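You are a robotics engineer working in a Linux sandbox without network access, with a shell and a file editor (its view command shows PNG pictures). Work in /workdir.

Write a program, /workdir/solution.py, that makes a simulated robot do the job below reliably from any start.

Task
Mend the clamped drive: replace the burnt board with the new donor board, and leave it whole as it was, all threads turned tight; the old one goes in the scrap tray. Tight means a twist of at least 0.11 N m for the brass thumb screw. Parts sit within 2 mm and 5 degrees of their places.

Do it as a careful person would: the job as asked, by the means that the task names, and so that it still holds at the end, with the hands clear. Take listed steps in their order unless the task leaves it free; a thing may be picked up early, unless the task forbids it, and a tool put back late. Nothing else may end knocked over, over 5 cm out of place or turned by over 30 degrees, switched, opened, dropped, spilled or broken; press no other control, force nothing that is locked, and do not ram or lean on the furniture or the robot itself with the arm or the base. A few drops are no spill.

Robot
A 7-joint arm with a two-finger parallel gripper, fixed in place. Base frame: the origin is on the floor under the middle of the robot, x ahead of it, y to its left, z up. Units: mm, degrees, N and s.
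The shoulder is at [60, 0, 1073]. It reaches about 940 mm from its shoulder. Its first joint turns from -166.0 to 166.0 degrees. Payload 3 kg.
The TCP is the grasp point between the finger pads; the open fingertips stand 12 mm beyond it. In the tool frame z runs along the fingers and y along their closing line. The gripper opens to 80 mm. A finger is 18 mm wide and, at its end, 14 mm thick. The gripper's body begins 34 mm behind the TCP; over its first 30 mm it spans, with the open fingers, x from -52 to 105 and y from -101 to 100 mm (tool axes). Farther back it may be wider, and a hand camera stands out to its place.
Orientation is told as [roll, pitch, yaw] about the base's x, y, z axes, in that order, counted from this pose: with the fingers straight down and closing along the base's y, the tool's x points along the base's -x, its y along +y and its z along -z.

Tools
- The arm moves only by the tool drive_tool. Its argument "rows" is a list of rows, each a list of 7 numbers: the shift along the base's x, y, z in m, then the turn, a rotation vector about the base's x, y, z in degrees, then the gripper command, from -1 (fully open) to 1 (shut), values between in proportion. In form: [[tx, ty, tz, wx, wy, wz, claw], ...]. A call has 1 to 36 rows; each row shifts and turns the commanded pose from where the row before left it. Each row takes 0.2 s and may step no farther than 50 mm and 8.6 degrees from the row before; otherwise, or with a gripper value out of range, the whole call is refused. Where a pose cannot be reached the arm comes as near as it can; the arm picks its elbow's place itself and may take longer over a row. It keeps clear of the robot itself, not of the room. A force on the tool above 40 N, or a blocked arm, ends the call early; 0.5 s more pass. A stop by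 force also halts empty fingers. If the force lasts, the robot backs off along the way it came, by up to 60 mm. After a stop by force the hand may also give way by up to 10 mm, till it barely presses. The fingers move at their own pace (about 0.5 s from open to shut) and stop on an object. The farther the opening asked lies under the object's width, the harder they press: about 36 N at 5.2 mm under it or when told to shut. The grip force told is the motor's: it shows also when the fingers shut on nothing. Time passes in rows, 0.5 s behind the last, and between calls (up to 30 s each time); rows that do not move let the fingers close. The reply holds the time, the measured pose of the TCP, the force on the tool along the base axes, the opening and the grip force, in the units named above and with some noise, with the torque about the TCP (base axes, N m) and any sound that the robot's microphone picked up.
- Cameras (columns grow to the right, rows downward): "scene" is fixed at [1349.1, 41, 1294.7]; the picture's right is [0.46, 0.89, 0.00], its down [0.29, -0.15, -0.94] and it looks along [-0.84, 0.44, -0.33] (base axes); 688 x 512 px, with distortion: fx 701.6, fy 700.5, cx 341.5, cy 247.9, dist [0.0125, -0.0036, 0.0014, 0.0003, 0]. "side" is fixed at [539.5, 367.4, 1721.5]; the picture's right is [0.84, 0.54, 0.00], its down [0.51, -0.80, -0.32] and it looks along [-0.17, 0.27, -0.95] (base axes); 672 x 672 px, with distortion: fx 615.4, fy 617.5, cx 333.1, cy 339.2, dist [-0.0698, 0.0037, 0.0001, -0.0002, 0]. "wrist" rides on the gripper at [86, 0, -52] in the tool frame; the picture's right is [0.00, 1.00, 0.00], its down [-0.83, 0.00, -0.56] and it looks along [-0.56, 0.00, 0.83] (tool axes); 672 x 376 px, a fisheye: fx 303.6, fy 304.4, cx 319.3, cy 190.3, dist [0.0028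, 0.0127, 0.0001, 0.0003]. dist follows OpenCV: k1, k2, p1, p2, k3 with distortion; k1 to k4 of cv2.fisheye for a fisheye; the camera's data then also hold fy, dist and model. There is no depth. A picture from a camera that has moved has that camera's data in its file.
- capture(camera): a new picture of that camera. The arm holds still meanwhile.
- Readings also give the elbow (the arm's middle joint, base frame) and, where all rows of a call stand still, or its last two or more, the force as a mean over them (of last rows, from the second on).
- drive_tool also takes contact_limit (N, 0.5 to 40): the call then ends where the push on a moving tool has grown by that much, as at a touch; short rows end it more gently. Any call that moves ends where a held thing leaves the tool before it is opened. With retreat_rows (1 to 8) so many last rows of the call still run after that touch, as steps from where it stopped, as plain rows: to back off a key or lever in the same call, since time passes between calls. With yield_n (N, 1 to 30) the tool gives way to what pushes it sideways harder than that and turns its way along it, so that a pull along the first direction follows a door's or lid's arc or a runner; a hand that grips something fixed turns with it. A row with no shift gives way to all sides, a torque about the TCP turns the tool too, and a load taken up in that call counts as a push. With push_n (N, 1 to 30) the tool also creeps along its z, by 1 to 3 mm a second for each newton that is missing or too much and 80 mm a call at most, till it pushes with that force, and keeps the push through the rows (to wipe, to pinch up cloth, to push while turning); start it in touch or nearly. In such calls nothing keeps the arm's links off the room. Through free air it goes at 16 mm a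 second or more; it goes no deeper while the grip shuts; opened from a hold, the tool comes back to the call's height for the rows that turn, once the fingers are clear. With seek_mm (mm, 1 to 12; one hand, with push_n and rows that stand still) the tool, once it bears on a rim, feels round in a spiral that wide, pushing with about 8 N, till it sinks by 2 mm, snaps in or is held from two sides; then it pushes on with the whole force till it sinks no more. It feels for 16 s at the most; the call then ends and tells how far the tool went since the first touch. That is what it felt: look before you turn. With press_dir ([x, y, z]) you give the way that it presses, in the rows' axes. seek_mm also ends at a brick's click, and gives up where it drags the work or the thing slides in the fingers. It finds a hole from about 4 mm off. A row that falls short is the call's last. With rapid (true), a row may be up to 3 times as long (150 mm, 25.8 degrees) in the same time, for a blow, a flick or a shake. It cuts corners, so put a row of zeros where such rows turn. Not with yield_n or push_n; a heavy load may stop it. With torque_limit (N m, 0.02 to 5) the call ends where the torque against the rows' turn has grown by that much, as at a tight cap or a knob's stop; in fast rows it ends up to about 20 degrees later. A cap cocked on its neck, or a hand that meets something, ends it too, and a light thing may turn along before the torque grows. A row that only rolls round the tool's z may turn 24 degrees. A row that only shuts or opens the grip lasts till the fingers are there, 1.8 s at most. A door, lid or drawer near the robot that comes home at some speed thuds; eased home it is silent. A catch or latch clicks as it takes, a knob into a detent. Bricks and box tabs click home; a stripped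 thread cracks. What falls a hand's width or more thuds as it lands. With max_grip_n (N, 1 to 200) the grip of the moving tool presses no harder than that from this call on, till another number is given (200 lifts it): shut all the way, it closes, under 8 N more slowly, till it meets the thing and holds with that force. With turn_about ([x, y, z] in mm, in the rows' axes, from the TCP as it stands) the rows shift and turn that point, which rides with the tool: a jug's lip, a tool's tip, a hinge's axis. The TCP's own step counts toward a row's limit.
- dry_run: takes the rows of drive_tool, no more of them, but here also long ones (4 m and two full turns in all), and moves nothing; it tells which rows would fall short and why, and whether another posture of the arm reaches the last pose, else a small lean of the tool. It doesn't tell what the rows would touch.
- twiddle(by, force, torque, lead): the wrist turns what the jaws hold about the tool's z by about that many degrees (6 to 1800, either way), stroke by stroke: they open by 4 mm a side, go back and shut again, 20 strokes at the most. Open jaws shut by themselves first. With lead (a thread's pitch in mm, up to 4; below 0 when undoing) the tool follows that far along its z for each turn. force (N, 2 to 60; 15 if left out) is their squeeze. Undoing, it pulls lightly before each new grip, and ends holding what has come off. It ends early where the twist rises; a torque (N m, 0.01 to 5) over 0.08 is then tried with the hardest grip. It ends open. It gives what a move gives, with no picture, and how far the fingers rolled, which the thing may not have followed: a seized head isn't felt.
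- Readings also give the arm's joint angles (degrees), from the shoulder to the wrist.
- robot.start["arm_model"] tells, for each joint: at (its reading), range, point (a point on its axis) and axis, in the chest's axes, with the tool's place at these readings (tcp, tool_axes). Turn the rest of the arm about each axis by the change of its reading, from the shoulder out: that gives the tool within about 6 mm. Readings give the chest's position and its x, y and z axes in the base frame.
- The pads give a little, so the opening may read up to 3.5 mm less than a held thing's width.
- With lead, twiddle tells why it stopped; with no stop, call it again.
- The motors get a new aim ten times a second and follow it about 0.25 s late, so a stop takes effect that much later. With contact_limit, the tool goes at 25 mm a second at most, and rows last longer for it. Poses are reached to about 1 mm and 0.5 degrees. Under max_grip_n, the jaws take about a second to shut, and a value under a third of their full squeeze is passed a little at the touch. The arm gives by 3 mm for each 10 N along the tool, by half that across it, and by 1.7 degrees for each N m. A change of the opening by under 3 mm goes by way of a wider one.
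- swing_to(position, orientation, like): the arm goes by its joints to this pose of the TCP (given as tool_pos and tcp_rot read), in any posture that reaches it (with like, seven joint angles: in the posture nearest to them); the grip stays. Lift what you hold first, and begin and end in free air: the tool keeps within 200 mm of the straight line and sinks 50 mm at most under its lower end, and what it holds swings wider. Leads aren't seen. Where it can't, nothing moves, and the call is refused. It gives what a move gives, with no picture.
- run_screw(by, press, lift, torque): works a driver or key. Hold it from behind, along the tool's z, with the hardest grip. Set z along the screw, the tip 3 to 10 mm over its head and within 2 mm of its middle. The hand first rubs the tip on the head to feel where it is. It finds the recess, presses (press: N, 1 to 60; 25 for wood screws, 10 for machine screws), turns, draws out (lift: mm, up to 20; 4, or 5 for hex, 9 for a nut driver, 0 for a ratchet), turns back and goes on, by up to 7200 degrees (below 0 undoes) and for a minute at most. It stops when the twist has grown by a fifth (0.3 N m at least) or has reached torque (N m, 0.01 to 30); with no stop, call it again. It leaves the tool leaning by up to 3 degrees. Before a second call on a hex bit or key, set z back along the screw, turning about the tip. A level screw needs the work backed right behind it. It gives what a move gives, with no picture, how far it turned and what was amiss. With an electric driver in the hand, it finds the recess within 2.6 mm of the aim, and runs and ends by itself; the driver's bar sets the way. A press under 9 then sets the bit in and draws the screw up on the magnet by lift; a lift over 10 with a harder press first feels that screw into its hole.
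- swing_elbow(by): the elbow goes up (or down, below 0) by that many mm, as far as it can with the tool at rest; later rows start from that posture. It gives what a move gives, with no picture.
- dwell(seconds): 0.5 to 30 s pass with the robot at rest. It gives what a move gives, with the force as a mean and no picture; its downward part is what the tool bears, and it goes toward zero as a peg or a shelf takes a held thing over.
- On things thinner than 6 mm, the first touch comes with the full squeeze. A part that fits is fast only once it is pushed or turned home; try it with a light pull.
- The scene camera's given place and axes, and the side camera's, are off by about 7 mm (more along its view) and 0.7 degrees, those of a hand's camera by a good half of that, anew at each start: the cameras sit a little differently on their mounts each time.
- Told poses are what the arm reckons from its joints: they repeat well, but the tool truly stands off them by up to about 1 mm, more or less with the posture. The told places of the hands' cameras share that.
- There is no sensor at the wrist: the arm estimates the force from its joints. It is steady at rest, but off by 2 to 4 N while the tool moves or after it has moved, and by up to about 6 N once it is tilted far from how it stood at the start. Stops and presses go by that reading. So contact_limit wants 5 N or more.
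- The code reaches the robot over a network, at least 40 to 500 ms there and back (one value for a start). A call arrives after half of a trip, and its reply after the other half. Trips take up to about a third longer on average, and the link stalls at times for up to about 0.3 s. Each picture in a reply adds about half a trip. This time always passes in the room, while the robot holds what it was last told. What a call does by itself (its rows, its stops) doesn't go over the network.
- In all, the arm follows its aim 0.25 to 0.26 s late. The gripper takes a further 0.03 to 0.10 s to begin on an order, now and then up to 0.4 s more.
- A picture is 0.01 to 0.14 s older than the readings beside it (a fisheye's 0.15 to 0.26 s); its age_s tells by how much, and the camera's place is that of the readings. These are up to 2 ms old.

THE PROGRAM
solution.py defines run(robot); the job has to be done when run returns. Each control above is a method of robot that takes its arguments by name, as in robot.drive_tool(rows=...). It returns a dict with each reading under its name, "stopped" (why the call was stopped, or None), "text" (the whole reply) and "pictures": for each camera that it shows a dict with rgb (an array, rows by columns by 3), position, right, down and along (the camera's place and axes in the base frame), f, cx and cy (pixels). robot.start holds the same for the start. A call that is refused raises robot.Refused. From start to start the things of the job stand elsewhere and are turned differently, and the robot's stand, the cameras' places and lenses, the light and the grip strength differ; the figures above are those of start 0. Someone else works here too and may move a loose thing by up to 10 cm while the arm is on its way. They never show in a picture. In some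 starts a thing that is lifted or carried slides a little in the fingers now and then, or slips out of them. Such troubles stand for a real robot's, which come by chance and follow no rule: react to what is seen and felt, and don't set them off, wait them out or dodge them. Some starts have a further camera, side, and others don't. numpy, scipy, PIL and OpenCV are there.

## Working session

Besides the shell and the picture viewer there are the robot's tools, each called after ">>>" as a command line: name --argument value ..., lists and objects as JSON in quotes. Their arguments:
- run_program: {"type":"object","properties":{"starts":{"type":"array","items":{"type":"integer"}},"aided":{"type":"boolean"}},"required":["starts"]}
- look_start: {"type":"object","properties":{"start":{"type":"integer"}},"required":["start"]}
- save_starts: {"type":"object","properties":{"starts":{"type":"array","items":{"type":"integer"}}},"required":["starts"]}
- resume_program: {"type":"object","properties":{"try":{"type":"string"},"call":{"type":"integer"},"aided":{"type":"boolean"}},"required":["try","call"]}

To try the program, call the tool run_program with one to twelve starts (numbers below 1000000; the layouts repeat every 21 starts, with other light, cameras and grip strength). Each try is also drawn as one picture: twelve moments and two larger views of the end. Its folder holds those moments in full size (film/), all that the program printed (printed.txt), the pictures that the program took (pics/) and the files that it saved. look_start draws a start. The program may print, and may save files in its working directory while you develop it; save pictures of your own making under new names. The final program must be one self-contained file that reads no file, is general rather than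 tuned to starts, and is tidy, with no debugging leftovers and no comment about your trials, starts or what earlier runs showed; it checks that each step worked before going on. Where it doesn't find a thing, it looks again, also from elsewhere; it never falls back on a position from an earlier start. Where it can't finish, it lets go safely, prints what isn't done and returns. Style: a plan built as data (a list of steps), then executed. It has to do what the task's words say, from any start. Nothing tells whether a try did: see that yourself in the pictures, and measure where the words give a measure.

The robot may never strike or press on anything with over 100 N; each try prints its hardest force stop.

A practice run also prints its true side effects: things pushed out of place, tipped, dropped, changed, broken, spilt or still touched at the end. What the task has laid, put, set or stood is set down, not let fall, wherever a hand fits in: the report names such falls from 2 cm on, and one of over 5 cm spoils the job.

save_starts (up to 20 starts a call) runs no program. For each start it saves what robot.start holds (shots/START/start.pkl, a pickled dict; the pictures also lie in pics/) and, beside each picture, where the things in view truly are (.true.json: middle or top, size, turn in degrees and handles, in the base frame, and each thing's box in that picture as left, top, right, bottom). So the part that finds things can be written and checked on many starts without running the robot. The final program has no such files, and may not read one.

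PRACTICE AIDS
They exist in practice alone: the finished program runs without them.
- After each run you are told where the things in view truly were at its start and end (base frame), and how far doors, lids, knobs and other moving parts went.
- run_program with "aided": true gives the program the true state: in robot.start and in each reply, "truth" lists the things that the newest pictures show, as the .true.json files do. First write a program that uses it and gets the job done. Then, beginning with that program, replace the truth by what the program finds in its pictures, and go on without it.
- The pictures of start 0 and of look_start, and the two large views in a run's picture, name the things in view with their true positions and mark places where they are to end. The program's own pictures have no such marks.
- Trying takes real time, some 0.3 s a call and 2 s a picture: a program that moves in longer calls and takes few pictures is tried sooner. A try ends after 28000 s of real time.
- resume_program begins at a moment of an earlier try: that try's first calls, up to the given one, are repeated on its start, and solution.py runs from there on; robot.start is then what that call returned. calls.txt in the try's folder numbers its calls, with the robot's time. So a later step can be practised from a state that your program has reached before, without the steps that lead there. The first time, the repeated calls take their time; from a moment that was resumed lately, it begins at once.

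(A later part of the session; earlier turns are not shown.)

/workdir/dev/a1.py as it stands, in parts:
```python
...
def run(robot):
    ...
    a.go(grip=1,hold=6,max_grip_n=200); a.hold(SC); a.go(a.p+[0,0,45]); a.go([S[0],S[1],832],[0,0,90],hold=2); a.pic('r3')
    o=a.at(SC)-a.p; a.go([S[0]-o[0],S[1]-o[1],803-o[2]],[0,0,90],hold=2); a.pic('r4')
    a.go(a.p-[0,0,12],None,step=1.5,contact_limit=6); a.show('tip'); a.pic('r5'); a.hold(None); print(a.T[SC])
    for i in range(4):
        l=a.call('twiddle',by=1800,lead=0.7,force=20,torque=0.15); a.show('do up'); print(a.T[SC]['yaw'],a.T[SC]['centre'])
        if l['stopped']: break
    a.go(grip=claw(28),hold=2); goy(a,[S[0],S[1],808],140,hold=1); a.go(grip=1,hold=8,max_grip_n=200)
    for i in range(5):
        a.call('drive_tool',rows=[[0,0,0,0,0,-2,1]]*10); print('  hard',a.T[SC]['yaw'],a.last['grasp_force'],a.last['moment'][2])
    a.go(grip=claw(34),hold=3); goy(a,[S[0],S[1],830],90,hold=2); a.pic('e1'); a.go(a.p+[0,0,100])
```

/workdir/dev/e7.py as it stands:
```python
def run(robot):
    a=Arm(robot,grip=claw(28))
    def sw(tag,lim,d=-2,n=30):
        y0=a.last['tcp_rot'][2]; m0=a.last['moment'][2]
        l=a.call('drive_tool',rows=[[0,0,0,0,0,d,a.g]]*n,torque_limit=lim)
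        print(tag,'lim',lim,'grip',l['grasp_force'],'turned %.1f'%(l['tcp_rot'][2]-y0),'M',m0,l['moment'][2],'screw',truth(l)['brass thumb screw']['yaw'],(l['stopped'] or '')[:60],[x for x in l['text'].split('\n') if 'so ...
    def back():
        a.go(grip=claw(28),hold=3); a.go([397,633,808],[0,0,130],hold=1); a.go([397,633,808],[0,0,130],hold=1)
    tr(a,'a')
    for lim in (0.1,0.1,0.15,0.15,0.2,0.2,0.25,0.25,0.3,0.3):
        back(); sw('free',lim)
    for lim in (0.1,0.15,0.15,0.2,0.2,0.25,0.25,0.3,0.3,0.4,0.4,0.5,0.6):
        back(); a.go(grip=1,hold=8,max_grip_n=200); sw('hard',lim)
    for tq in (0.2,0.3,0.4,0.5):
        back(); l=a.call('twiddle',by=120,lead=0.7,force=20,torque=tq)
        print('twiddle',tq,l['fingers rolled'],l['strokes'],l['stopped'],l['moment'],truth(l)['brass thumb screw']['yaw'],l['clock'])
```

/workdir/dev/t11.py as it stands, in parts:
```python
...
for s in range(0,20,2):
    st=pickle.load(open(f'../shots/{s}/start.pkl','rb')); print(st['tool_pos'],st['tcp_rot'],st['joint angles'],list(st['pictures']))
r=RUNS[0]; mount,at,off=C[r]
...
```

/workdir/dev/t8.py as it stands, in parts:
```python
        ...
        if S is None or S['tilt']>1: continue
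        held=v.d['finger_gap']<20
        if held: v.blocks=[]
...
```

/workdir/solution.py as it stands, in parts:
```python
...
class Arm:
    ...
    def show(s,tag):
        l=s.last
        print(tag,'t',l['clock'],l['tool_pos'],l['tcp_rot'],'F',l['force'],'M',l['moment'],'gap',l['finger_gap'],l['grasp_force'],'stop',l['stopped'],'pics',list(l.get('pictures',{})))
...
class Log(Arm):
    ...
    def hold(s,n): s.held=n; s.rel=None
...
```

```bash
cd /workdir/dev; cp p1_vision.py old_p1.py; cat > p1_vision.py <<'E'
"""Mends the clamped drive: swaps its burnt board for the donor board and tightens the thumb screw.

Things are found in the hand camera's pictures by their colour, then placed exactly by fitting their
outlines. Lengths are in mm and angles in degrees. A pose is a 4 x 4 matrix in the base frame.
"""
from collections import namedtuple

import cv2
import numpy as np
from numpy.linalg import inv, norm
from scipy.ndimage import gaussian_filter1d, map_coordinates
from scipy.spatial.transform import Rotation

# ---------------------------------------------------------------- the parts, as they are built

# A board's frame lies in the middle of its upper face, with the connector along its +x edge.
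BOARD_HALF = np.array([25.0, 46.0])
BOARD_THICK = 1.6
BOARD_BOX = np.array([[-26.0, -47.0, -2.0], [26.0, 47.0, 0.5]])
CONNECTOR = np.array([[16.5, -36.0, 0.0], [25.0, 8.0, 7.0]])
CHIPS = [((-10.0, 22.0), (13.0, 13.0)), ((-9.0, -22.0), (15.0, 10.0))]
PIN_HOLES = [(-17.0, -38.0), (17.0, 20.0)]
SCREW_HOLE = (2.0, -2.0)
RING_RADIUS = 2.72

# The drive's frame is that of a board seated on it. Its marks are bright discs: x, y, z, radius.
DRIVE_TOP, PIN_TOP = -5.6, 4.0
DRIVE_MARKS = [(-72.3, -0.4, -1.7, 9.0), (-37.0, -44.0, -3.9, 2.4), (-37.0, 44.0, -3.9, 2.4),
               (-111.0, -44.0, -4.1, 2.4), (-111.0, 44.0, -4.1, 2.4)]

# The screw's frame lies in the middle of its head's top, with z pointing away from the tip.
FACE_RADIUS, HEAD_RADIUS, HEAD_LENGTH = 8.33, 8.87, 9.9
NECK_RADIUS, SHOULDER, SCREW_LENGTH = 4.25, 19.2, 24.0
SCREW_BOX = np.array([[-10.0, -10.0, -SCREW_LENGTH], [10.0, 10.0, 0.0]])
PITCH, THREAD_DEPTH = 0.7, 2.8

# The screw rest's frame lies in the middle of its plate's top, the tray's in the middle of its rim.
REST_HALF, REST_BOSS, REST_BORE = np.array([21.7, 21.7]), 8.0, 2.5
TRAY_HALF, TRAY_WALL, TRAY_DEPTH = np.array([49.6, 69.6]), 4.0, 18.0

# How high these frames stand above the mat.
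SEAT_HEIGHT, DONOR_HEIGHT, REST_HEIGHT, TRAY_HEIGHT = 35.6, 15.6, 6.0, 22.0
USUAL_BENCH = 750.0    # only to aim the first look; the true height is then seen and felt


# ---------------------------------------------------------------- poses

def pose(at=(0, 0, 0), turn=(0, 0, 0)):
    """The pose at a point, turned by a rotation vector."""
    m = np.eye(4)
    m[:3, :3] = Rotation.from_rotvec(np.array(turn, float), degrees=True).as_matrix()
    m[:3, 3] = at
    return m


def level(at, yaw=0.0):
    return pose(at, (0, 0, yaw))


def up(height):
    return pose((0, 0, height))


def origin(m):
    return m[:3, 3].copy()


def apply(m, points):
    return np.asarray(points, float) @ m[:3, :3].T + m[:3, 3]


def heading(m):
    return np.degrees(np.arctan2(m[1, 0] - m[0, 1], m[0, 0] + m[1, 1]))


def tilt(m):
    return np.degrees(np.arccos(np.clip(m[2, 2], -1, 1)))


def turn_between(a, b):
    return Rotation.from_matrix(b[:3, :3] @ a[:3, :3].T).as_rotvec(degrees=True)


def apart(a, b):
    """The level distance between two poses."""
    return norm(a[:2, 3] - b[:2, 3])


def wrap(angle):
    return (angle + 180) % 360 - 180


# ---------------------------------------------------------------- pictures

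def colour_layers(rgb):
    """Colour contrasts of a picture, after balancing its colour and brightness on its greys."""
    img = rgb.astype(np.float32)
    for limit in (0.35, 0.2):
        few = img[::4, ::4].reshape(-1, 3)
        top = few.max(1)
        grey = few[(top > 45) & (top < 235) & (np.ptp(few, axis=1) < limit * top)]
        if len(grey) > 100:
            img = img * (120 / np.median(grey, axis=0))
    r, g, b = cv2.split(img)
    light = (r + g + b) / 3
    return {"green": g - (r + b) / 2, "blue": b - r, "red": r - g, "brass": r - b,
            "gold": np.maximum(r - b, -10), "light": light, "dark": -light, "rgb": img}


class View:
    """A picture with its camera, and the boxes (pose, corners) that hide things in it."""

    def __init__(self, picture, mount=np.eye(4), blocks=()):
        axes = np.array([picture["right"], picture["down"], picture["along"]], float).T
        self.told = pose(picture["position"], Rotation.from_matrix(axes).as_rotvec(degrees=True))
        self.camera = self.told @ mount
        self.focal = np.array([picture["f"], picture.get("fy", picture["f"])])
        self.middle = np.array([picture["cx"], picture["cy"]])
        self.dist = np.array(picture.get("dist", np.zeros(5)), float)
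        self.fisheye = picture.get("model") == "fisheye"
        self.size = np.array(picture["rgb"].shape[1::-1])
        self.layers = colour_layers(picture["rgb"])
        self.blocks = list(blocks)

    def project(self, points, camera=None):
        camera = self.camera if camera is None else camera
        q = (np.asarray(points, float) - camera[:3, 3]) @ camera[:3, :3]
        side = np.hypot(q[..., 0], q[..., 1]) + 1e-9
        angle = np.arctan2(side, q[..., 2])
        if self.fisheye:
            radius = angle * np.polyval([*self.dist[3::-1], 1], angle ** 2)
        else:
            radius = np.tan(np.minimum(angle, 1.0))
            radius = radius * np.polyval([self.dist[4], self.dist[1], self.dist[0], 1], radius ** 2)
        return q[..., :2] * (radius / side)[..., None] * self.focal + self.middle

    def shows(self, points, blocks=()):
        """Which points lie inside the picture and behind none of the boxes."""
        pixels, rays = self.project(points), points - origin(self.camera)
        seen = np.all((pixels > 3) & (pixels < self.size - 4), axis=-1)
        seen &= rays @ self.camera[:3, 2] > 0.48 * norm(rays, axis=-1)
        for frame, (low, high) in self.blocks + list(blocks):
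            eye, way = origin(inv(frame) @ self.camera), rays @ frame[:3, :3] + 1e-9
            a, b = (low - eye) / way, (high - eye) / way
            enter, leave = np.minimum(a, b).max(-1), np.maximum(a, b).min(-1)
            seen &= ~((enter < leave) & (enter < 1) & (leave > 0))
        return seen

    def from_above(self, centre, reach, step):
        """The level plane through centre (rows along y): its colours, what is in view, its points."""
        ticks = np.arange(-reach, reach + step / 2, step)
        x, y = np.meshgrid(ticks, ticks)
        points = np.dstack([x, y, 0 * x]) + centre
        pixels = self.project(points).astype(np.float32)
        rgb = cv2.remap(self.layers["rgb"], pixels[..., 0], pixels[..., 1], cv2.INTER_LINEAR)
        return rgb, self.shows(points), points


# ---------------------------------------------------------------- rough search, by colour and shape

def likeness(rgb, colour):
    """From 0 to 1, how much each pixel looks like one of the job's colours."""
    r, g, b = cv2.split(rgb)
    top = rgb.max(-1) + 15
    measure, start, full = {
        "green": ((g - np.maximum(r, b)) / top, 0.04, 0.18),
        "blue": (np.minimum(b - r, 3 * (b - g)) / top, 0.12, 0.35),
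        "red": ((r - 1.3 * np.maximum(g, b)) / top, 0.10, 0.30),
        "brass": (np.minimum(g - b, 4 * (r - g) + 0.2 * top) / top, 0.15, 0.35),
        "dark": (-top, -115, -90),
    }[colour]
    return np.clip((measure - start) / (full - start), 0, 1)


def search(view, thing, centre, reach, step=2.0):
    """The few places on a level plane where a thing's shape fits its colour best, as (score, pose).

    thing.shape(x, y) is 1 where the colour should be, -1 where it should not, else 0.
    """
    half = int(thing.size / step)
    rgb, seen, points = view.from_above(np.asarray(centre, float), reach + thing.size, step)
    colour = np.where(seen, likeness(rgb, thing.colour), 0.4).astype(np.float32)
    x, y = np.meshgrid(*[np.arange(-half, half + 1) * step] * 2)
    scores = []
    for yaw in np.radians(thing.yaws):
        want = thing.shape(x * np.cos(yaw) + y * np.sin(yaw), y * np.cos(yaw) - x * np.sin(yaw))
        weights = (want > 0) / (want > 0).sum() - 1.6 * (want < 0) / (want < 0).sum()
        scores.append(cv2.matchTemplate(colour, weights.astype(np.float32), cv2.TM_CCORR))
    best, best_yaw = np.max(scores, 0), np.argmax(scores, 0)
    found = []
    while len(found) < 3 and best.max() > 0.12:
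        row, col = np.unravel_index(best.argmax(), best.shape)
        found.append((best[row, col], level(points[row + half, col + half], thing.yaws[best_yaw[row, col]])))
        cv2.circle(best, (int(col), int(row)), half, -1.0, -1)
    return found


def inside(x, y, half, margin=0.0, at=(0, 0)):
    return (abs(x - at[0]) < half[0] + margin) & (abs(y - at[1]) < half[1] + margin)


def plate_shape(half, border):
    return lambda x, y: 2.0 * inside(x, y, half) - inside(x, y, half, border)


def board_shape(x, y):
    want = plate_shape(BOARD_HALF, 9)(x, y)
    want[inside(x, y, np.ptp(CONNECTOR, axis=0) / 2, 0, CONNECTOR.mean(0))] = -1
    for at, size in CHIPS:
        want[inside(x, y, np.array(size) / 2, 0, at)] = -1
    return want


def head_shape(x, y):
    radius = np.hypot(x, y)
    return 1.0 * (radius < HEAD_RADIUS) - (abs(radius - HEAD_RADIUS - 6) < 4)


# ---------------------------------------------------------------- exact poses, by outlines

# Points along an outline that runs anticlockwise round the high side of a colour layer. A ridge is
# a thin line of that colour. boxes are the parts of the thing itself that may hide the outline.
# A model gives a thing's outlines, in its own frame, as an eye at some point sees them.
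Outline = namedtuple("Outline", "points tangents layer ridge boxes", defaults=(False, ()))
Marks = namedtuple("Marks", "points normals offsets weights")
Fit = namedtuple("Fit", "quality pose")
GOOD = 0.6


def arc(centre, radius, layer, count, start=0.0, end=2 * np.pi, **more):
    angle = start + (end - start) * (np.arange(count) + 0.5) / count
    cos, sin, zero = np.cos(angle), np.sin(angle), np.zeros(count)
    return Outline(np.c_[cos, sin, zero] * radius + centre, np.c_[-sin, cos, zero], layer, **more)


def slab(half, thickness, corner, eye, layer, **more):
    """The four sides of a slab's outline; a side that faces the camera ends at its lower edge."""
    sides = []
    for x, y in ((1, 0), (0, 1), (-1, 0), (0, -1)):
        out, along = np.array([x, y, 0.0]), np.array([-y, x, 0.0])
        reach, length = abs(out[:2] @ half), abs(along[:2] @ half) - corner
        middle = out * reach - [0, 0, thickness if eye @ out > reach else 0]
        points = middle + np.linspace(-length, length, int(length / 1.6))[:, None] * along
        sides.append(Outline(points, np.tile(along, (len(points), 1)), layer, **more))
    return sides


def board_model(colour, screwed=False):
    """A board's four sides and the gold rings round its holes."""
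    boxes = [CONNECTOR + [[-1, -1, -2], [1.5, 1, 0.5]]] + [SCREW_BOX + [*SCREW_HOLE, SHOULDER]] * screwed
    holes = PIN_HOLES + [SCREW_HOLE] * (not screwed)
    rings = [arc((*at, 0), RING_RADIUS, "gold", 16, ridge=True, boxes=boxes) for at in holes]
    return lambda eye: slab(BOARD_HALF, 0.7, 3, eye, colour, boxes=boxes) + rings


def drive_model(eye):
    return [arc(mark[:3], mark[3], "light", 24 if mark[3] > 5 else 12) for mark in DRIVE_MARKS]


def broken_drive_model(eye):
    return board_model("green", screwed=True)(eye) + drive_model(eye)


def tray_model(eye):
    return slab(TRAY_HALF, 3, 15, eye, "red")


def rest_model(eye):
    return slab(REST_HALF, REST_HEIGHT, 6, eye, "dark") + [arc((0, 0, REST_BOSS), REST_BORE, "dark", 20)]


def screw_model(eye):
    """The far and the near rim of the head's top, the head's lower edge, and the shoulder."""
    near = np.arctan2(eye[1], eye[0])
    head = np.array([[-7.5, -7.5, -HEAD_LENGTH], [7.5, 7.5, 0]])
    return [arc((0, 0, 0), FACE_RADIUS, "brass", 24, near + 1.55, near + 2 * np.pi - 1.55),
            arc((0, 0, 0), FACE_RADIUS, "light", 16, near - 1.4, near + 1.4),
            arc((0, 0, -HEAD_LENGTH), HEAD_RADIUS, "brass", 7, near - 1.25, near - 0.6),
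            arc((0, 0, -HEAD_LENGTH), HEAD_RADIUS, "brass", 7, near + 0.6, near + 1.25),
            arc((0, 0, -SHOULDER), NECK_RADIUS, "brass", 16, near - 1.4, near + 1.4, boxes=[head])]


def standing_screw_model(eye):
    """The head alone, since the neck mirrors what the screw stands on."""
    return screw_model(eye)[:4]


def find_marks(view, outline, at, reach):
    """Looks across an outline, up to reach pixels to each side, for where the picture has it."""
    points = apply(at, outline.points)
    seen = view.shows(points, [(at, box) for box in outline.boxes])
    pixels = view.project(points[seen])
    along = view.project(points[seen] + 0.1 * outline.tangents[seen] @ at[:3, :3].T) - pixels
    along /= norm(along, axis=1, keepdims=True) + 1e-12
    normals = np.c_[-along[:, 1], along[:, 0]]
    offsets = np.arange(-reach - 3, reach + 3.1, 0.5)
    spots = (pixels[:, None, None] + normals[:, None, None] * offsets[:, None, None]
             + along[:, None, None] * np.array([-1.0, 0.0, 1.0])[:, None])
    layer = view.layers[outline.layer]
    profile = map_coordinates(layer, [spots[..., 1], spots[..., 0]], order=1, mode="nearest").mean(2)
    if outline.ridge:
        response = -12 * gaussian_filter1d(profile, 2.4, axis=1, order=2)
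    else:
        response = -5 * gaussian_filter1d(profile, 1.8, axis=1, order=1)
    favour = np.where(abs(offsets) <= reach, 1 - 0.5 * (offsets / reach) ** 2, 0)
    is_peak = (response >= np.roll(response, 1, 1)) & (response >= np.roll(response, -1, 1))
    peak = np.clip((response * favour * is_peak).argmax(1), 1, len(offsets) - 2)
    before, height, after = (response[np.arange(len(peak)), peak + k] for k in (-1, 0, 1))
    shift = offsets[peak] + 0.25 * np.clip((after - before) / (2 * height - before - after + 1e-6), -1, 1)
    weights = np.clip((height - 2) / 10, 0, 1) * (abs(offsets[peak]) <= reach)
    return Marks(outline.points[seen], normals, (normals * pixels).sum(1) + shift, weights)


def gather(view, model, at, reach):
    return [find_marks(view, outline, at, reach) for outline in model(origin(inv(at) @ view.camera))]


def joined(parts):
    return Marks(*(np.concatenate(column) for column in zip(*parts)))


def misses(view, marks, at, camera=None):
    """By how many pixels a model at this pose misses its marks."""
    return (view.project(apply(at, marks.points), camera) * marks.normals).sum(1) - marks.offsets


def settle(offsets, weights, values, slack, soft):
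    """The values, each within about its slack of zero, that bring most of the offsets to zero."""
    stiffness = np.maximum(slack, 1e-3) ** -2.0
    for _ in range(5):
        off = offsets(values)
        slope = 1e3 * np.array([offsets(values + step) - off for step in 1e-3 * np.eye(len(values))])
        trusted = slope * weights ** 2 / (1 + (off / soft) ** 2)
        values = values - np.linalg.solve(trusted @ slope.T + np.diag(stiffness),
                                          trusted @ off + stiffness * values)
    return values


def fit(view, model, guess, slack, reaches=(10, 6, 3, 2)):
    """Moves a model from a guessed pose onto its outlines in a picture.

    slack is how far the guess may be off, along its own axes and about them; 0 holds it there.
    The quality, from 0 to 1, is the share found in place of the worse half of the outlines in view.
    """
    def moved(step):
        return guess @ pose(step[:3], step[3:])

    step = np.zeros(6)
    for reach in reaches:
        marks = joined(gather(view, model, moved(step), reach))
        step = settle(lambda s: misses(view, marks, moved(s)), marks.weights, step, slack, max(0.6, reach / 4))
    parts = gather(view, model, moved(step), 3)
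    shares = sorted(np.mean((abs(misses(view, part, moved(step))) < 1.3) & (part.weights > 0.15))
                    for part in parts if len(part.points) >= 4)
    enough = len(shares) > len(parts) / 2
    return Fit(np.mean(shares[:(len(shares) + 1) // 2]) if enough else 0.0, moved(step))


def best_fit(view, model, guesses, slack):
    """The best of the fits from several guesses; one that leaves no doubt ends the trying."""
    best = Fit(0.0, None)
    for guess in guesses:
        best = max(best, fit(view, model, guess, slack), key=lambda found: found.quality)
        if best.quality > 0.8:
            break
    return best


def calibrate(sightings, model, height=None):
    """Finds how the hand's camera truly sits, and the pose of a level thing seen in several views.

    sightings holds pairs of a view and the thing's pose as that view alone tells it. height fixes
    the thing's z, where it is known. Also returns the usual miss, in pixels.
    """
    start = level(origin(sightings[-1][1]), heading(sightings[-1][1]))
    start[2, 3] = start[2, 3] if height is None else height
    slack = np.array([3, 3, 5, 0.4, 0.4, 0.4, 30, 30, 30 if height is None else 0, 0, 0, 5])
    marks = [(view, joined(gather(view, model, at, 2))) for view, at in sightings]

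    def poses(values):
        return pose(values[:3], values[3:6]), start @ pose(values[6:9], values[9:])

    def offsets(values):
        mount, at = poses(values)
        return np.concatenate([misses(view, some, at, view.told @ mount) for view, some in marks])

    values = np.zeros(12)
    for soft in (30, 2, 0.6):
        values = settle(offsets, np.concatenate([some.weights for _, some in marks]), values, slack, soft)
    return *poses(values), np.median(abs(offsets(values)))


# A thing: how it looks, the heights over the mat to search at, and how freely its pose is fitted.
Thing = namedtuple("Thing", "name colour shape size yaws heights model slack")
DRIVE = Thing("drive", "green", board_shape, 66, range(0, 360, 10), (SEAT_HEIGHT,),
              broken_drive_model, (8, 8, 8, 0.7, 0.7, 5))
BURNT = Thing("burnt board", "green", board_shape, 66, range(0, 360, 10), (SEAT_HEIGHT, 6.0, 20.0),
              board_model("green"), (5, 5, 5, 5, 5, 5))
DONOR = Thing("donor board", "blue", board_shape, 66, range(0, 360, 10), (DONOR_HEIGHT, SEAT_HEIGHT, 2.0),
              board_model("blue"), (5, 5, 5, 5, 5, 5))
TRAY = Thing("scrap tray", "red", plate_shape(TRAY_HALF, 14), 106, range(-90, 90, 6), (TRAY_HEIGHT,),
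             tray_model, (6, 6, 0, 0, 0, 5))
REST = Thing("screw rest", "dark", plate_shape(REST_HALF, 9), 44, range(-40, 50, 10), (REST_HEIGHT,),
             rest_model, (5, 5, 0, 0, 0, 5))
SCREW = Thing("thumb screw", "brass", head_shape, 20, (0,), (REST_HEIGHT + REST_BOSS + SHOULDER,),
              standing_screw_model, (4, 4, 0, 0, 0, 0))


E
cat > p2_motion.py <<'E'
# ---------------------------------------------------------------- the hand

FINGERTIP = 12.2        # how far the fingertips reach beyond the TCP
WRIST_RANGE = (-195, 105)


class Trouble(Exception):
    """Something went wrong that a new try at the step may mend."""


class Hand:
    """The arm with its gripper and camera.

    The hand's frame lies at the TCP, with z up the fingers, y along their closing line, and x the
    way that the camera looks.
    """

    def __init__(self, robot):
        self.robot, self.reading = robot, robot.start
        self.mount = np.eye(4)    # the camera's true pose in its told frame
        self.claw = -1.0
        self.width = None         # of what it holds

    @property
    def pose(self):
        turn = Rotation.from_euler("xyz", self.reading["tcp_rot"], degrees=True)
        return pose(self.reading["tool_pos"], turn.as_rotvec(degrees=True))

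    @property
    def gap(self):
        return self.reading["finger_gap"]

    def call(self, control, **args):
        """Runs a control and tells why it stopped, if it did."""
        self.reading = getattr(self.robot, control)(**args)
        stopped = self.reading["stopped"] or ""
        if self.width and ("left the tool" in stopped or self.gap < self.width - 6):
            self.width = None
            raise Trouble("it slipped out of the fingers")
        return stopped

    def follow(self, path, pause=1, **limits):
        """Goes through the poses, one in each row; tells whether one of the limits ended the move."""
        rows = [[*(origin(b) - origin(a)) / 1000, *turn_between(a, b)] for a, b in zip([self.pose] + path, path)]
        rows = [[*map(float, row), self.claw] for row in rows + [[0] * 6] * pause]
        for first in range(0, len(rows), 36):
            stopped = self.call("drive_tool", rows=rows[first:first + 36], **limits)
            if "as much as was asked" in stopped:
                return True
            if stopped:
                raise Trouble(f"the arm {stopped}")
        return False

    def move(self, goal, pace=35.0, **limits):
        """Goes straight to a pose, turning the way round that the wrist allows."""
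        now = self.pose
        spin = wrap(heading(goal) - heading(now))
        wrist = self.reading["joint angles"][6] - spin
        if abs(spin) > 90 and not WRIST_RANGE[0] < wrist < WRIST_RANGE[1]:
            spin -= 360 * np.sign(spin)
        lean, shift = turn_between(level((0, 0, 0), spin) @ now, goal), origin(goal) - origin(now)
        count = int(max(norm(shift) / pace, (abs(spin) + norm(lean)) / min(8.0, pace))) + 1
        path = [pose(turn=lean * part) @ level((0, 0, 0), spin * part) @ now for part in np.arange(1, count + 1) / count]
        for number, step in enumerate(path, 1):
            step[:3, 3] = origin(now) + shift * number / count
        return self.follow(path, **limits)

    def travel(self, goal, height):
        """Goes to a pose: up to this height first, if it is below, then across, then down."""
        if self.pose[2, 3] < height - 2:
            self.move(up(height - self.pose[2, 3]) @ self.pose)
        if goal[2, 3] < height - 2:
            self.move(up(height - goal[2, 3]) @ goal)
        self.move(goal)

    def feel(self, goal):
        """Creeps toward a pose; tells whether something stopped it, twice at the same place."""
        met = None
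        for _ in range(6):
            if not self.move(goal, pace=2.0, contact_limit=6):
                return False
            if met is not None and norm(origin(self.pose) - met) < 0.8:
                break
            met = origin(self.pose)
        return True

    def open(self, gap):
        self.width, self.claw = None, float(np.clip(1 - gap / 40, -1, 1))
        self.follow([], pause=3)

    def grip(self, width, force):
        """Shuts the fingers on a thing of about this width."""
        self.claw = 1.0
        self.follow([], pause=7, max_grip_n=force)
        found = self.gap
        if not width - 4 < found < width + 2:
            self.open(max(found, width) + 8)
            raise Trouble(f"the fingers shut to {found:.0f} mm on a thing of {width:.0f} mm")
        self.width = found

    def twiddle(self, by, **how):
        """Turns a screw, clockwise if by is above 0; tells why it stopped and how far it went."""
        self.width = None
        stopped = self.call("twiddle", by=by, lead=float(np.sign(by)) * PITCH, **how)
        self.claw = 1 - self.gap / 40
        if "still held" in stopped:
            self.width, self.claw = self.gap, 1.0
        return stopped, self.reading.get("fingers rolled", 0.0)

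    def look(self):
        blocks = []
        for side in (-1, 1):
            for inner, outer, half, low, high in ((0.3, 15, 10, -12.5, 12), (6, 34, 12, 9, 50)):
                near, far = sorted([side * (self.gap / 2 + inner), side * (self.gap / 2 + outer)])
                blocks.append((self.pose, np.array([[-half, near, low], [half, far, high]])))
        return View(self.robot.capture(camera="wrist")["pictures"]["wrist"], self.mount, blocks)


# ---------------------------------------------------------------- the job

BOARD_WIDTH, BOARD_SQUEEZE, BOARD_BITE = 2 * BOARD_HALF[0], 25, 4.6
SCREW_WIDTH, SCREW_BITE, FULL_SQUEEZE = 2 * HEAD_RADIUS, 10.2, 200
TIGHT = 0.11            # N m
OVERVIEW = 240.0        # how high the hand stands over a thing to see all round it

# How a held thing may have slid and swung between the pads.
SLIDES = [pose((x, 0, z), (0, swing, 0)) for swing in (0, -9, 9) for z in (0, -3.5) for x in (0, -3.5, 3.5, -7, 7)]


def lookout(at, height, yaw):
    """The hand's pose, so high over a thing, that has the thing in the middle of the picture."""
    return level(origin(at) + [0, 0, height], yaw) @ pose((min(0.0, 54 - 0.62 * height), 0, 0))


def nearest_yaw(yaw, wanted, period):
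    return yaw + period * round((wanted - yaw) / period)


class Job:
    """What is known of the work place, and the actions and checks that the plan is made of."""

    def __init__(self, robot):
        self.robot, self.hand = robot, Hand(robot)
        self.where = {}           # each thing's pose when it was last seen, by name
        self.mat = USUAL_BENCH
        self.yaw = 0.0            # the hand's heading for work at the drive
        self.held = None          # the thing last gripped
        self.hold = None          # its pose in the hand's frame

    @property
    def seat(self):
        return self.where[DRIVE.name]

    @property
    def holding(self):
        return self.held if self.hand.width else None

    def screw_seat(self, raised=0.0):
        return level(apply(self.seat, (*SCREW_HOLE, SHOULDER + raised)), self.yaw)

    # ------------------------------------------------------------ seeing

    def look(self):
        """A new picture. It also tells anew how the held thing sits between the fingers."""
        view = self.hand.look()
        if self.holding:
            screw = self.holding is SCREW
            model, slack = (screw_model, (3, 1, 3, 1, 6, 0)) if screw else (self.held.model, (3, 3, 3, 4, 2, 2))
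            found = best_fit(view, model, (self.hand.pose @ slide @ self.hold for slide in SLIDES), slack)
            view.hold_seen = found.quality > GOOD
            if view.hold_seen:
                self.hold = inv(self.hand.pose) @ found.pose
            view.blocks.append((self.hand.pose @ self.hold, SCREW_BOX if screw else BOARD_BOX))
        return view

    def guesses(self, thing, view):
        """Where a thing may be: first where it was, then wherever the picture has its colour."""
        if thing.name in self.where:
            yield self.where[thing.name]
        x, y, _ = apply(self.hand.pose, (50, 0, 0))
        for height in thing.heights:
            for _, guess in search(view, thing, (x, y, self.mat + height), 330):
                yield guess
                if thing.shape is board_shape:
                    yield guess @ level((0, 0, 0), 180)

    def sees(self, thing, view):
        found = best_fit(view, thing.model, self.guesses(thing, view), thing.slack)
        if found.quality > GOOD:
            self.where[thing.name] = found.pose
        return found.quality > GOOD

    def find(self, thing, view=None):
        """Finds a thing in the picture given, else from above its last place, else from all round."""
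        if view and self.sees(thing, view):
            return self.where[thing.name]
        last = self.where.get(thing.name)
        spots = [] if last is None else [lookout(last, 130, self.yaw)]
        spots += [lookout(level(origin(self.seat), self.yaw) @ pose((ahead, aside, 0)), OVERVIEW, self.yaw + turn)
                  for ahead, aside, turn in ((0, 50, 0), (-100, 0, 0), (-50, 200, 0), (-50, -120, 0), (0, 50, 50))]
        for spot in spots:
            self.travel(spot)
            if self.sees(thing, self.look()):
                return self.where[thing.name]
        raise Trouble(f"the {thing.name} is not to be seen")

    def mark_drive(self, view):
        """The drive's pose as this very picture tells it, so that the arm's own errors cancel."""
        found = fit(view, drive_model, self.seat, (1, 1, 0, 0, 0, 0.1), (4, 2))
        return found.pose if found.quality > GOOD - 0.2 else self.seat

    # ------------------------------------------------------------ moving

    def travel(self, goal):
        """Takes the hand to a pose, over everything on the mat; what it holds goes no higher than it must."""
        height = self.mat + 80
        if self.holding:
            box = SCREW_BOX * [0.2, 0.2, 1] if self.holding is SCREW else BOARD_BOX
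            corners = np.array(np.meshgrid(*box.T)).reshape(3, -1).T
            lowest = min(apply(at @ self.hold, corners)[:, 2].min() - at[2, 3] for at in (goal, self.hand.pose))
            height = self.seat[2, 3] + PIN_TOP + 4.5 - min(lowest, -FINGERTIP)
        if apart(goal, self.hand.pose) < 6 and abs(wrap(heading(goal) - heading(self.hand.pose))) < 10:
            self.hand.move(goal)
        else:
            self.hand.travel(goal, height)

    def approach(self, thing, heights, facing):
        """Comes down over a thing, looking again at each height till it is seen to stay in place."""
        at = self.where[thing.name] if thing.name in self.where else self.find(thing)
        heights = list(heights)
        for _ in range(8):
            self.travel(lookout(at, heights[0], facing(at)))
            before, at = at, self.find(thing, self.look())
            if norm(origin(at) - origin(before)) < 4 and self.hand.pose[2, 3] < at[2, 3] + heights[0] + 10:
                heights.pop(0)
            if not heights:
                return at
        raise Trouble(f"the {thing.name} doesn't keep its place")

    def take(self, thing, at, width, squeeze):
        self.hand.grip(width, squeeze)
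        self.held, self.hold = thing, inv(self.hand.pose) @ at
        self.hand.move(up(8) @ self.hand.pose, pace=2.5)

    def line_up(self, aim, heights):
        """Brings the held thing down over the pose that aim(view) tells, and returns that pose."""
        heights = list(heights)
        for _ in range(10):
            view = self.look()
            target = aim(view)
            if view.hold_seen and apart(target, self.hand.pose @ self.hold) < (5 if heights else 1):
                if not heights:
                    return target
                height = heights.pop(0)
            else:
                height = heights[0] if heights else height
            self.travel(up(height) @ target @ inv(self.hold))
        raise Trouble(f"the {self.held.name} can't be lined up")

    def lower(self, target):
        """Lowers the held thing till it bears on something; tells how far that is above the target."""
        self.hand.feel(up(-4) @ target @ inv(self.hold))
        return (self.hand.pose @ self.hold)[2, 3] - target[2, 3]

    def release(self, gap):
        self.where[self.held.name] = self.hand.pose @ self.hold
        self.hand.open(gap)
        self.hand.move(self.hand.pose @ up(25), pace=8)

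    # ------------------------------------------------------------ finding the drive

    def leads(self):
        """Places where a green board may lie: in the first pictures, then in a sweep round the robot."""
        def seen_in(pictures):
            found = [hit for picture in pictures.values()
                     for hit in search(View(picture), DRIVE, (0, 0, self.mat + SEAT_HEIGHT), 950, step=4)]
            return [at for _, at in sorted(found, key=lambda hit: -hit[0]) if 300 < norm(at[:2, 3]) < 980][:3]

        yield from seen_in(self.robot.start["pictures"])
        x, y, z = self.robot.start["tool_pos"]
        for turn in (0, -35, -70, 35):
            bearing = np.degrees(np.arctan2(y, x)) + turn
            self.hand.move(level((0, 0, z), bearing) @ pose((np.hypot(x, y), 0, 0)))
            yield from seen_in(self.robot.capture(camera="wrist")["pictures"])

    def find_drive(self):
        for lead in self.leads():
            bearing = np.degrees(np.arctan2(lead[1, 3], lead[0, 3]))
            self.hand.travel(lookout(lead, OVERVIEW, bearing), lead[2, 3] + OVERVIEW)
            if self.sees(DRIVE, self.look()):
                self.mat = self.seat[2, 3] - SEAT_HEIGHT
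                self.yaw = nearest_yaw(heading(self.seat) + 90, bearing + 20, 180)
                return
        raise Trouble("no drive with a green board is to be seen")

    def measure_drive(self):
        """Calibrates the hand's camera on the drive from several sides, and feels the drive's height."""
        sightings = []
        for height, turn in ((OVERVIEW, 0), (80, -65), (80, 65), (90, 0), (45, 0)):
            self.travel(lookout(self.seat, height, self.yaw + turn))
            view = self.look()
            if self.sees(DRIVE, view):
                sightings.append((view, self.seat))
                self.hand.mount, self.where[DRIVE.name], miss = calibrate(sightings, DRIVE.model)
                self.mat = self.seat[2, 3] - SEAT_HEIGHT
        if len(sightings) < 4 or miss > 0.8:
            raise Trouble("the pictures of the drive don't agree")
        self.yaw = nearest_yaw(heading(self.seat) + 90, self.yaw, 180)
        astride = level(origin(self.seat), self.yaw) @ up(FINGERTIP + DRIVE_TOP)
        self.hand.open(BOARD_WIDTH + 12)
        self.hand.move(up(20) @ astride)
        if not self.hand.feel(up(-18) @ astride):
            raise Trouble("the fingers don't meet the drive")
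        height = self.hand.pose[2, 3] - FINGERTIP - DRIVE_TOP
        self.hand.move(up(40) @ self.hand.pose)
        self.hand.mount, self.where[DRIVE.name], _ = calibrate(sightings, DRIVE.model, height)
        self.mat = height - SEAT_HEIGHT
        self.where[BURNT.name], self.where[SCREW.name] = self.seat, self.screw_seat()
        overview = sightings[0][0]
        overview.camera = overview.told @ self.hand.mount
        for thing in (REST, TRAY, DONOR):
            self.sees(thing, overview)

    # ------------------------------------------------------------ the boards

    def across(self, board):
        """The hand's heading that shuts the fingers across a board's width."""
        return nearest_yaw(heading(board) + 90, self.yaw, 180)

    def take_board(self, board):
        self.hand.move(up(max(0.0, self.mat + 70 - self.hand.pose[2, 3])) @ self.hand.pose)
        self.hand.open(BOARD_WIDTH + 12)
        at = self.approach(board, (90, 48), self.across)
        grasp = at @ level((0, 0, FINGERTIP - BOARD_BITE), self.across(at) - heading(at))
        self.hand.move(grasp @ up(14))
        if self.hand.feel(grasp):
            if (inv(grasp) @ self.hand.pose)[2, 3] > BOARD_BITE - 0.6:
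                raise Trouble(f"the fingers can't get down beside the {board.name}")
        self.take(board, at, BOARD_WIDTH, BOARD_SQUEEZE)

    def in_tray(self, view):
        tray = self.find(TRAY, view)
        now = heading(self.hand.pose @ self.hold) + self.yaw - heading(self.hand.pose)
        return level(origin(tray) - [0, 0, TRAY_DEPTH - BOARD_THICK], nearest_yaw(heading(tray), now, 180))

    def scrap_board(self):
        if not self.holding:
            self.take_board(BURNT)
        self.travel(up(46) @ self.in_tray(None if TRAY.name not in self.where else KNOWN) @ inv(self.hold))
        if self.lower(self.line_up(self.in_tray, [TRAY_DEPTH + 8])) > 8:
            raise Trouble("the burnt board doesn't go down into the tray")
        self.release(BOARD_WIDTH + 5)
E
echo
```

```text
(no output)
```

```bash
cd /workdir/dev; python - <<'E'
s=open('p2_motion.py').read()
a=s.index("    def line_up(self"); b=s.index("    def release(self")
s=s[:a]+'''    def bring(self, base, target_on, heights):
        """Carries the held thing to the pose target_on(pose of base), and lowers it till it bears.

        It looks again at each of the heights over that pose. Tells how far above it the thing stays.
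        """
        at = self.where[base.name] if base.name in self.where else self.find(base)
        heights = list(heights)
        for _ in range(8):
            self.travel(up(heights[0]) @ target_on(at) @ inv(self.hold))
            view = self.look()
            at = self.mark_drive(view) if base is DRIVE else self.find(base, view)
            target = target_on(at)
            if view.hold_seen and norm(origin(up(heights[0]) @ target) - origin(self.hand.pose @ self.hold)) < 2.5:
                if len(heights) == 1:
                    self.hand.move(up(heights[0] - 1) @ target @ inv(self.hold), pace=2)
                    self.hand.feel(up(-4) @ target @ inv(self.hold))
                    return (self.hand.pose @ self.hold)[2, 3] - target[2, 3]
                heights.pop(0)
        raise Trouble(f"the {self.held.name} can't be lined up with the {base.name}")

    def back_off(self, trouble):
        self.hand.move(up(8) @ self.hand.pose, pace=4)
        raise Trouble(trouble)

    def ready(self, gap):
        """Lifts the empty hand clear of everything and opens it."""
        self.hand.move(up(max(0.0, self.mat + 75 - self.hand.pose[2, 3])) @ self.hand.pose)
        self.hand.open(gap)

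'''+s[b:]
a=s.index("    def take_board(self")
s=s[:a]+'''    def take_board(self, board):
        self.ready(BOARD_WIDTH + 12)
        at = self.approach(board, (90, 50), self.across)
        grasp = at @ level((0, 0, FINGERTIP - BOARD_BITE), self.across(at) - heading(at))
        self.hand.move(grasp @ up(14))
        if self.hand.feel(grasp) and (inv(grasp) @ self.hand.pose)[2, 3] > BOARD_BITE - 0.6:
            self.back_off(f"the fingers can't get down beside the {board.name}")
        self.take(board, at, BOARD_WIDTH, BOARD_SQUEEZE)

    def scrap_board(self):
        def on_floor(tray):
            yaw = nearest_yaw(heading(tray), self.yaw + heading(self.hold), 180)
            return level(origin(tray) - [0, 0, TRAY_DEPTH - BOARD_THICK], yaw)

        if not self.holding:
            self.take_board(BURNT)
        if self.bring(TRAY, on_floor, (36, 25)) > 8:
            self.back_off("the burnt board doesn't go down into the tray")
        self.release(BOARD_WIDTH + 5)

    def board_is_scrapped(self):
        self.ready(self.hand.gap)
        self.travel(lookout(self.where[BURNT.name], 90, self.yaw))
        view = self.look()
        board, tray = self.find(BURNT, view), self.find(TRAY, view)
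        corners = apply(inv(tray) @ board, [(x, y, 0) for x in BOARD_BOX[:, 0] for y in BOARD_BOX[:, 1]])
        return np.all(abs(corners[:, :2]) < TRAY_HALF + 1) and corners[:, 2].mean() < -4

    def seat_donor(self):
        if not self.holding:
            self.take_board(DONOR)
        if self.bring(DRIVE, lambda seat: seat, (14, 7.5)) > 2.2:
            self.back_off("the donor board doesn't go down over its pins")
        self.release(BOARD_WIDTH + 10)

    def donor_is_seated(self):
        self.ready(self.hand.gap)
        self.travel(lookout(self.seat, 55, self.yaw))
        view = self.look()
        off = inv(self.mark_drive(view)) @ self.find(DONOR, view)
        return norm(origin(off)) < 1.4 and abs(heading(off)) < 2 and tilt(off) < 1.5

    # ------------------------------------------------------------ the screw

    def screw_height(self):
        """How far the screw stands out of its seat in the drive; None if it isn't in that hole."""
        self.ready(SCREW_WIDTH + 16)
        self.travel(lookout(self.screw_seat(), 22, self.yaw))
        view = self.look()
        seat = self.mark_drive(view) @ inv(self.seat) @ self.screw_seat()
        found = fit(view, standing_screw_model, up(1.5) @ seat, (0.1, 0.3, 3, 0, 0, 0))
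        return found.pose[2, 3] - seat[2, 3] if found.quality > GOOD else None

    def twiddle(self, raised, by, **how):
        """Turns the screw in the drive till twiddling stops by itself, centring the hand in between."""
        for _ in range(6):
            grasp = self.screw_seat(raised + FINGERTIP - SCREW_BITE)
            self.hand.move(level(origin(grasp), heading(self.hand.pose)), pace=5)
            stopped, rolled = self.hand.twiddle(by, **how)
            if stopped:
                return
            raised = np.clip(raised - PITCH * rolled / 360, 0, THREAD_DEPTH)
        raise Trouble("the screw turns and turns")

    def undo_screw(self, raised):
        self.twiddle(raised, -720, force=40)
        if not self.hand.width:
            raise Trouble("the screw doesn't come off")
        self.hand.grip(SCREW_WIDTH, FULL_SQUEEZE)
        self.held, self.hold = SCREW, up(SCREW_BITE - FINGERTIP)

    def take_screw(self):
        self.ready(SCREW_WIDTH + 16)
        at = level(origin(self.approach(SCREW, (50, 22), lambda _: self.yaw)), self.yaw)
        self.hand.move(at @ up(12))
        self.hand.move(at @ up(FINGERTIP - SCREW_BITE), pace=4)
        self.take(SCREW, at, SCREW_WIDTH, FULL_SQUEEZE)

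    def park_screw(self):
        if not self.holding:
            raised = self.screw_height()
            self.take_screw() if raised is None else self.undo_screw(raised)
        if self.bring(REST, lambda rest: level(apply(rest, (0, 0, REST_BOSS + SHOULDER)), self.yaw), (24, 9)) > 2.5:
            self.back_off("the screw's tip misses the hole of its rest")
        self.release(SCREW_WIDTH + 16)

    def screw_is_parked(self):
        self.ready(self.hand.gap)
        self.travel(lookout(self.where[REST.name], 70, self.yaw))
        return apart(self.find(SCREW, self.look()), self.where[REST.name]) < 3

    def start_screw(self):
        """Sets the held screw into its thread and gives it its first part turn, about its own axis."""
        def in_mouth(seat):
            return level(apply(seat, (*SCREW_HOLE, SHOULDER + THREAD_DEPTH)), self.yaw)

        if self.bring(DRIVE, in_mouth, (12, 6)) > 1.2:
            self.back_off("the screw's tip misses its thread")
        axis = level(origin(self.hand.pose @ self.hold))
        self.hand.follow([axis @ level((0, 0, -0.8), -turn) @ inv(axis) @ self.hand.pose for turn in range(0, 121, 6)])
        if not self.hand.move(up(4) @ self.hand.pose, pace=0.7, contact_limit=5):
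            self.back_off("the screw's thread hasn't caught")
        self.hand.open(SCREW_WIDTH + 12)

    def refit_screw(self):
        raised = None if self.holding else self.screw_height()
        if raised is None:
            if not self.holding:
                self.take_screw()
            self.start_screw()
            raised = THREAD_DEPTH
        self.twiddle(raised, 720, force=20, torque=0.15)

    def screw_is_home(self):
        raised = self.screw_height()
        return raised is not None and raised < 0.8

    def tighten_screw(self):
        grasp = self.screw_seat(FINGERTIP - SCREW_BITE) @ level((0, 0, 0), 50)
        self.hand.move(up(15) @ grasp)
        self.hand.move(grasp, pace=4)
        self.hand.grip(SCREW_WIDTH, FULL_SQUEEZE)
        self.hand.move(self.hand.pose @ level((0, 0, 0), -100), pace=2)
        self.hand.open(SCREW_WIDTH + 16)

    # ------------------------------------------------------------ ending

    def withdraw(self):
        """Sets down whatever is still held, and takes the hand up and away from the work."""
        if self.holding:
            self.hand.feel(up(self.mat - self.hand.pose[2, 3]) @ self.hand.pose)
            self.hand.open(self.hand.gap + 6)
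        if DRIVE.name in self.where:
            self.ready(self.hand.gap)
            self.travel(lookout(self.seat, OVERVIEW, self.yaw))


# ---------------------------------------------------------------- the plan

# A step without a check of its own checks its work as it goes. Each is tried till its check holds.
Step = namedtuple("Step", "aim action check tries")
PLAN = [
    Step("find the drive", Job.find_drive, None, 2),
    Step("measure the drive's place", Job.measure_drive, None, 3),
    Step("undo the thumb screw and stand it in its rest", Job.park_screw, Job.screw_is_parked, 6),
    Step("lay the burnt board in the scrap tray", Job.scrap_board, Job.board_is_scrapped, 6),
    Step("seat the donor board on the drive", Job.seat_donor, Job.donor_is_seated, 7),
    Step("turn the thumb screw in", Job.refit_screw, Job.screw_is_home, 7),
    Step("tighten the thumb screw", Job.tighten_screw, Job.screw_is_home, 3),
]


def carry_out(job, step):
    for _ in range(step.tries):
        try:
            step.action(job)
            if step.check is None or step.check(job):
                return True
            print(f"Trying to {step.aim}: the check fails.")
        except (Trouble, job.robot.Refused) as trouble:
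            print(f"Trying to {step.aim}: {trouble}.")
    return False


def run(robot):
    job = Job(robot)
    left = list(PLAN)
    while left and carry_out(job, left[0]):
        left.pop(0)
    try:
        job.withdraw()
    except (Trouble, robot.Refused) as trouble:
        print(f"Trying to take the hand away: {trouble}.")
    print("Not done: " + "; ".join(step.aim for step in left) + "." if left else "The drive is mended.")
'''
open('p2_motion.py','w').write(s)
E
cat > dbg.py <<'E'


# ================================================================ development logging
import builtins, pickle, time, traceback, sys
_f = open('log.txt', 'w')
def log(*a):
    builtins.print(*a, file=_f); _f.flush()
def print(*a):
    builtins.print(*a); log('PRINT', *a)
np.set_printoptions(precision=2, suppress=True, linewidth=200)
_T = {}; _n = [0, 0]
_N = {'thumb screw': 'brass thumb screw', 'drive': None}
_DZ = {'burnt board': -2.7, 'donor board': -2.7, 'thumb screw': 12, 'screw rest': -1, 'scrap tray': 11}
def _upd(l):
    for t in l.get('truth', []) or []:
        if 'centre' in t and t['name'] in ('burnt board', 'donor board', 'brass thumb screw', 'screw rest', 'scrap tray', 'board rest'):
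            _T[t['name']] = t
def _tr(name):
    t = _T.get(_N.get(name, name))
    return '' if not t else 'true %s y%.0f t%.0f' % (t['centre'], t['yaw'], t['tilt'])
def _ps(name, m):
    return '%s y%.1f t%.1f' % (apply(m, (0, 0, -_DZ.get(name, 0))), heading(m), tilt(m))
def _who():
    return '<'.join(f.name for f in traceback.extract_stack()[::-1] if not f.name.startswith(('_', '<')) and f.name not in ('follow', 'run', 'carry_out', 'call') and 'solution' in f.filename)[:60]
_call = Hand.call
def _c(self, control, **args):
    _n[0] += 1
    try:
        return _call(self, control, **args)
    finally:
        l = self.reading; _upd(l)
        log('%3d' % _n[0], control[:5], _who(), 't%.0f' % l['clock'], l['tool_pos'], l['tcp_rot'], 'g', l['finger_gap'], 'F', l['force'], 'Mz', l['moment'][2], (l['stopped'] or '')[:70], l.get('fingers rolled', ''))
Hand.call = _c
_look = Hand.look
def _l(self):
    cap = self.robot.capture; got = {}
    class R:
        def capture(s, **k):
            got.update(cap(**k)); return got
    r = self.robot; self.robot = R()
    try: v = _look(self)
    finally: self.robot = r
    _n[0] += 1; _n[1] += 1; _upd(got)
    pickle.dump({**self.reading, **got, 'mount': self.mount}, open('snap_%03d.pkl' % _n[0], 'wb'))
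    log('%3d' % _n[0], 'LOOK', _who())
    return v
Hand.look = _l
_jl = Job.look
def _j(self):
    v = _jl(self)
    if self.holding: log('      HOLD', self.held.name, getattr(v, 'hold_seen', None), origin(self.hold), Rotation.from_matrix(self.hold[:3, :3]).as_euler('ZYX', degrees=True), 'at', _ps(self.held.name, self.hand.pose @ self.hold), _tr(self.held.name))
    return v
Job.look = _j
_bf = best_fit; _q = [0]
def best_fit(*a):
    r = _bf(*a); _q[0] = r.quality; return r
_sees = Job.sees
def _s(self, thing, view):
    t0 = time.process_time(); r = _sees(self, thing, view)
    log('      SEES', thing.name, r, 'q%.2f' % _q[0], _ps(thing.name, self.where[thing.name]) if r else '', _tr(thing.name), '%.1fs' % (time.process_time() - t0))
    return r
Job.sees = _s
def _wrap(name, show):
    f = getattr(Job, name)
    def _w(self, *a, **k):
        r = f(self, *a, **k); log('      ' + name.upper(), show(self, r)); return r
    setattr(Job, name, _w)
_wrap('mark_drive', lambda s, r: origin(r) - origin(s.seat))
_wrap('bring', lambda s, r: '%.2f %s' % (r, _tr(s.held.name)))
_wrap('screw_height', lambda s, r: '%s %s' % (r, _tr('thumb screw')))
_co = carry_out
def carry_out(job, step):
    log('=====', step.aim); r = _co(job, step)
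    if step.aim.startswith('measure'): log('      MOUNT', origin(job.hand.mount), turn_between(np.eye(4), job.hand.mount), 'seat', _ps('', job.seat))
    return r
E
cat > build.sh <<'E'
#!/bin/bash
cd /workdir/dev; cat p1_vision.py p2_motion.py "$@" > ../solution.py; python -c "import ast;ast.parse(open('../solution.py').read())"
E
chmod +x build.sh; ./build.sh dbg.py
```

```text
(no output)
```

>>> run_program --starts '[1]' --aided true

```text
start 1: the program ran to its end; ended at 400 s after 174 calls; force stops 0; side effects: none; picture: runs/012_start1/film.png
truly, at the start (base frame, mm): donor board middle [258.0, 595.0, 770.0], turned -10.0 degrees; brass thumb screw middle [447.0, 633.0, 795.0], turned 0.0 degrees; burnt board middle [445.0, 635.0, 790.0], turned 0.0 degrees; scrap tray top [577.0, 540.0, 756.0], turned 0.0 degrees; screw rest middle [380.0, 490.0, 759.0], turned 0.0 degrees; scrap tray middle [577.0, 540.0, 763.0], turned 0.0 degrees; board rest middle [258.0, 595.0, 759.0], turned -10.0 degrees
truly, at the end (base frame, mm): donor board middle [258.0, 595.0, 770.0], turned -10.0 degrees; brass thumb screw middle [381.0, 490.0, 773.0], turned -2.0 degrees; burnt board middle [576.0, 540.0, 760.0], turned -1.0 degrees; scrap tray top [577.0, 541.0, 756.0], turned 0.0 degrees; screw rest middle [380.0, 490.0, 759.0], turned 0.0 degrees; scrap tray middle [577.0, 541.0, 763.0], turned 0.0 degrees; board rest middle [258.0, 595.0, 759.0], turned -10.0 degrees; yellow cloth middle [733.0, 565.0, 768.0], its own corners [[814.0, 545.0, 757.0], [755.0, 510.0, 751.0], [668.0, 481.0, 757.0], [737.0, 695.0, 751.0]], 35% lying open
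Trying to seat the donor board on the drive: the donor board is not to be seen.
Trying to seat the donor board on the drive: the donor board is not to be seen.
Trying to seat the donor board on the drive: the donor board is not to be seen.
Trying to seat the donor board on the drive: the donor board is not to be seen.
Trying to seat the donor board on the drive: the donor board is not to be seen.
Trying to seat the donor board on the drive: the donor board is not to be seen.
Trying to seat the donor board on the drive: the donor board is not to be seen.
Not done: seat the donor board on the drive; turn the thumb screw in; tighten the thumb screw.
```

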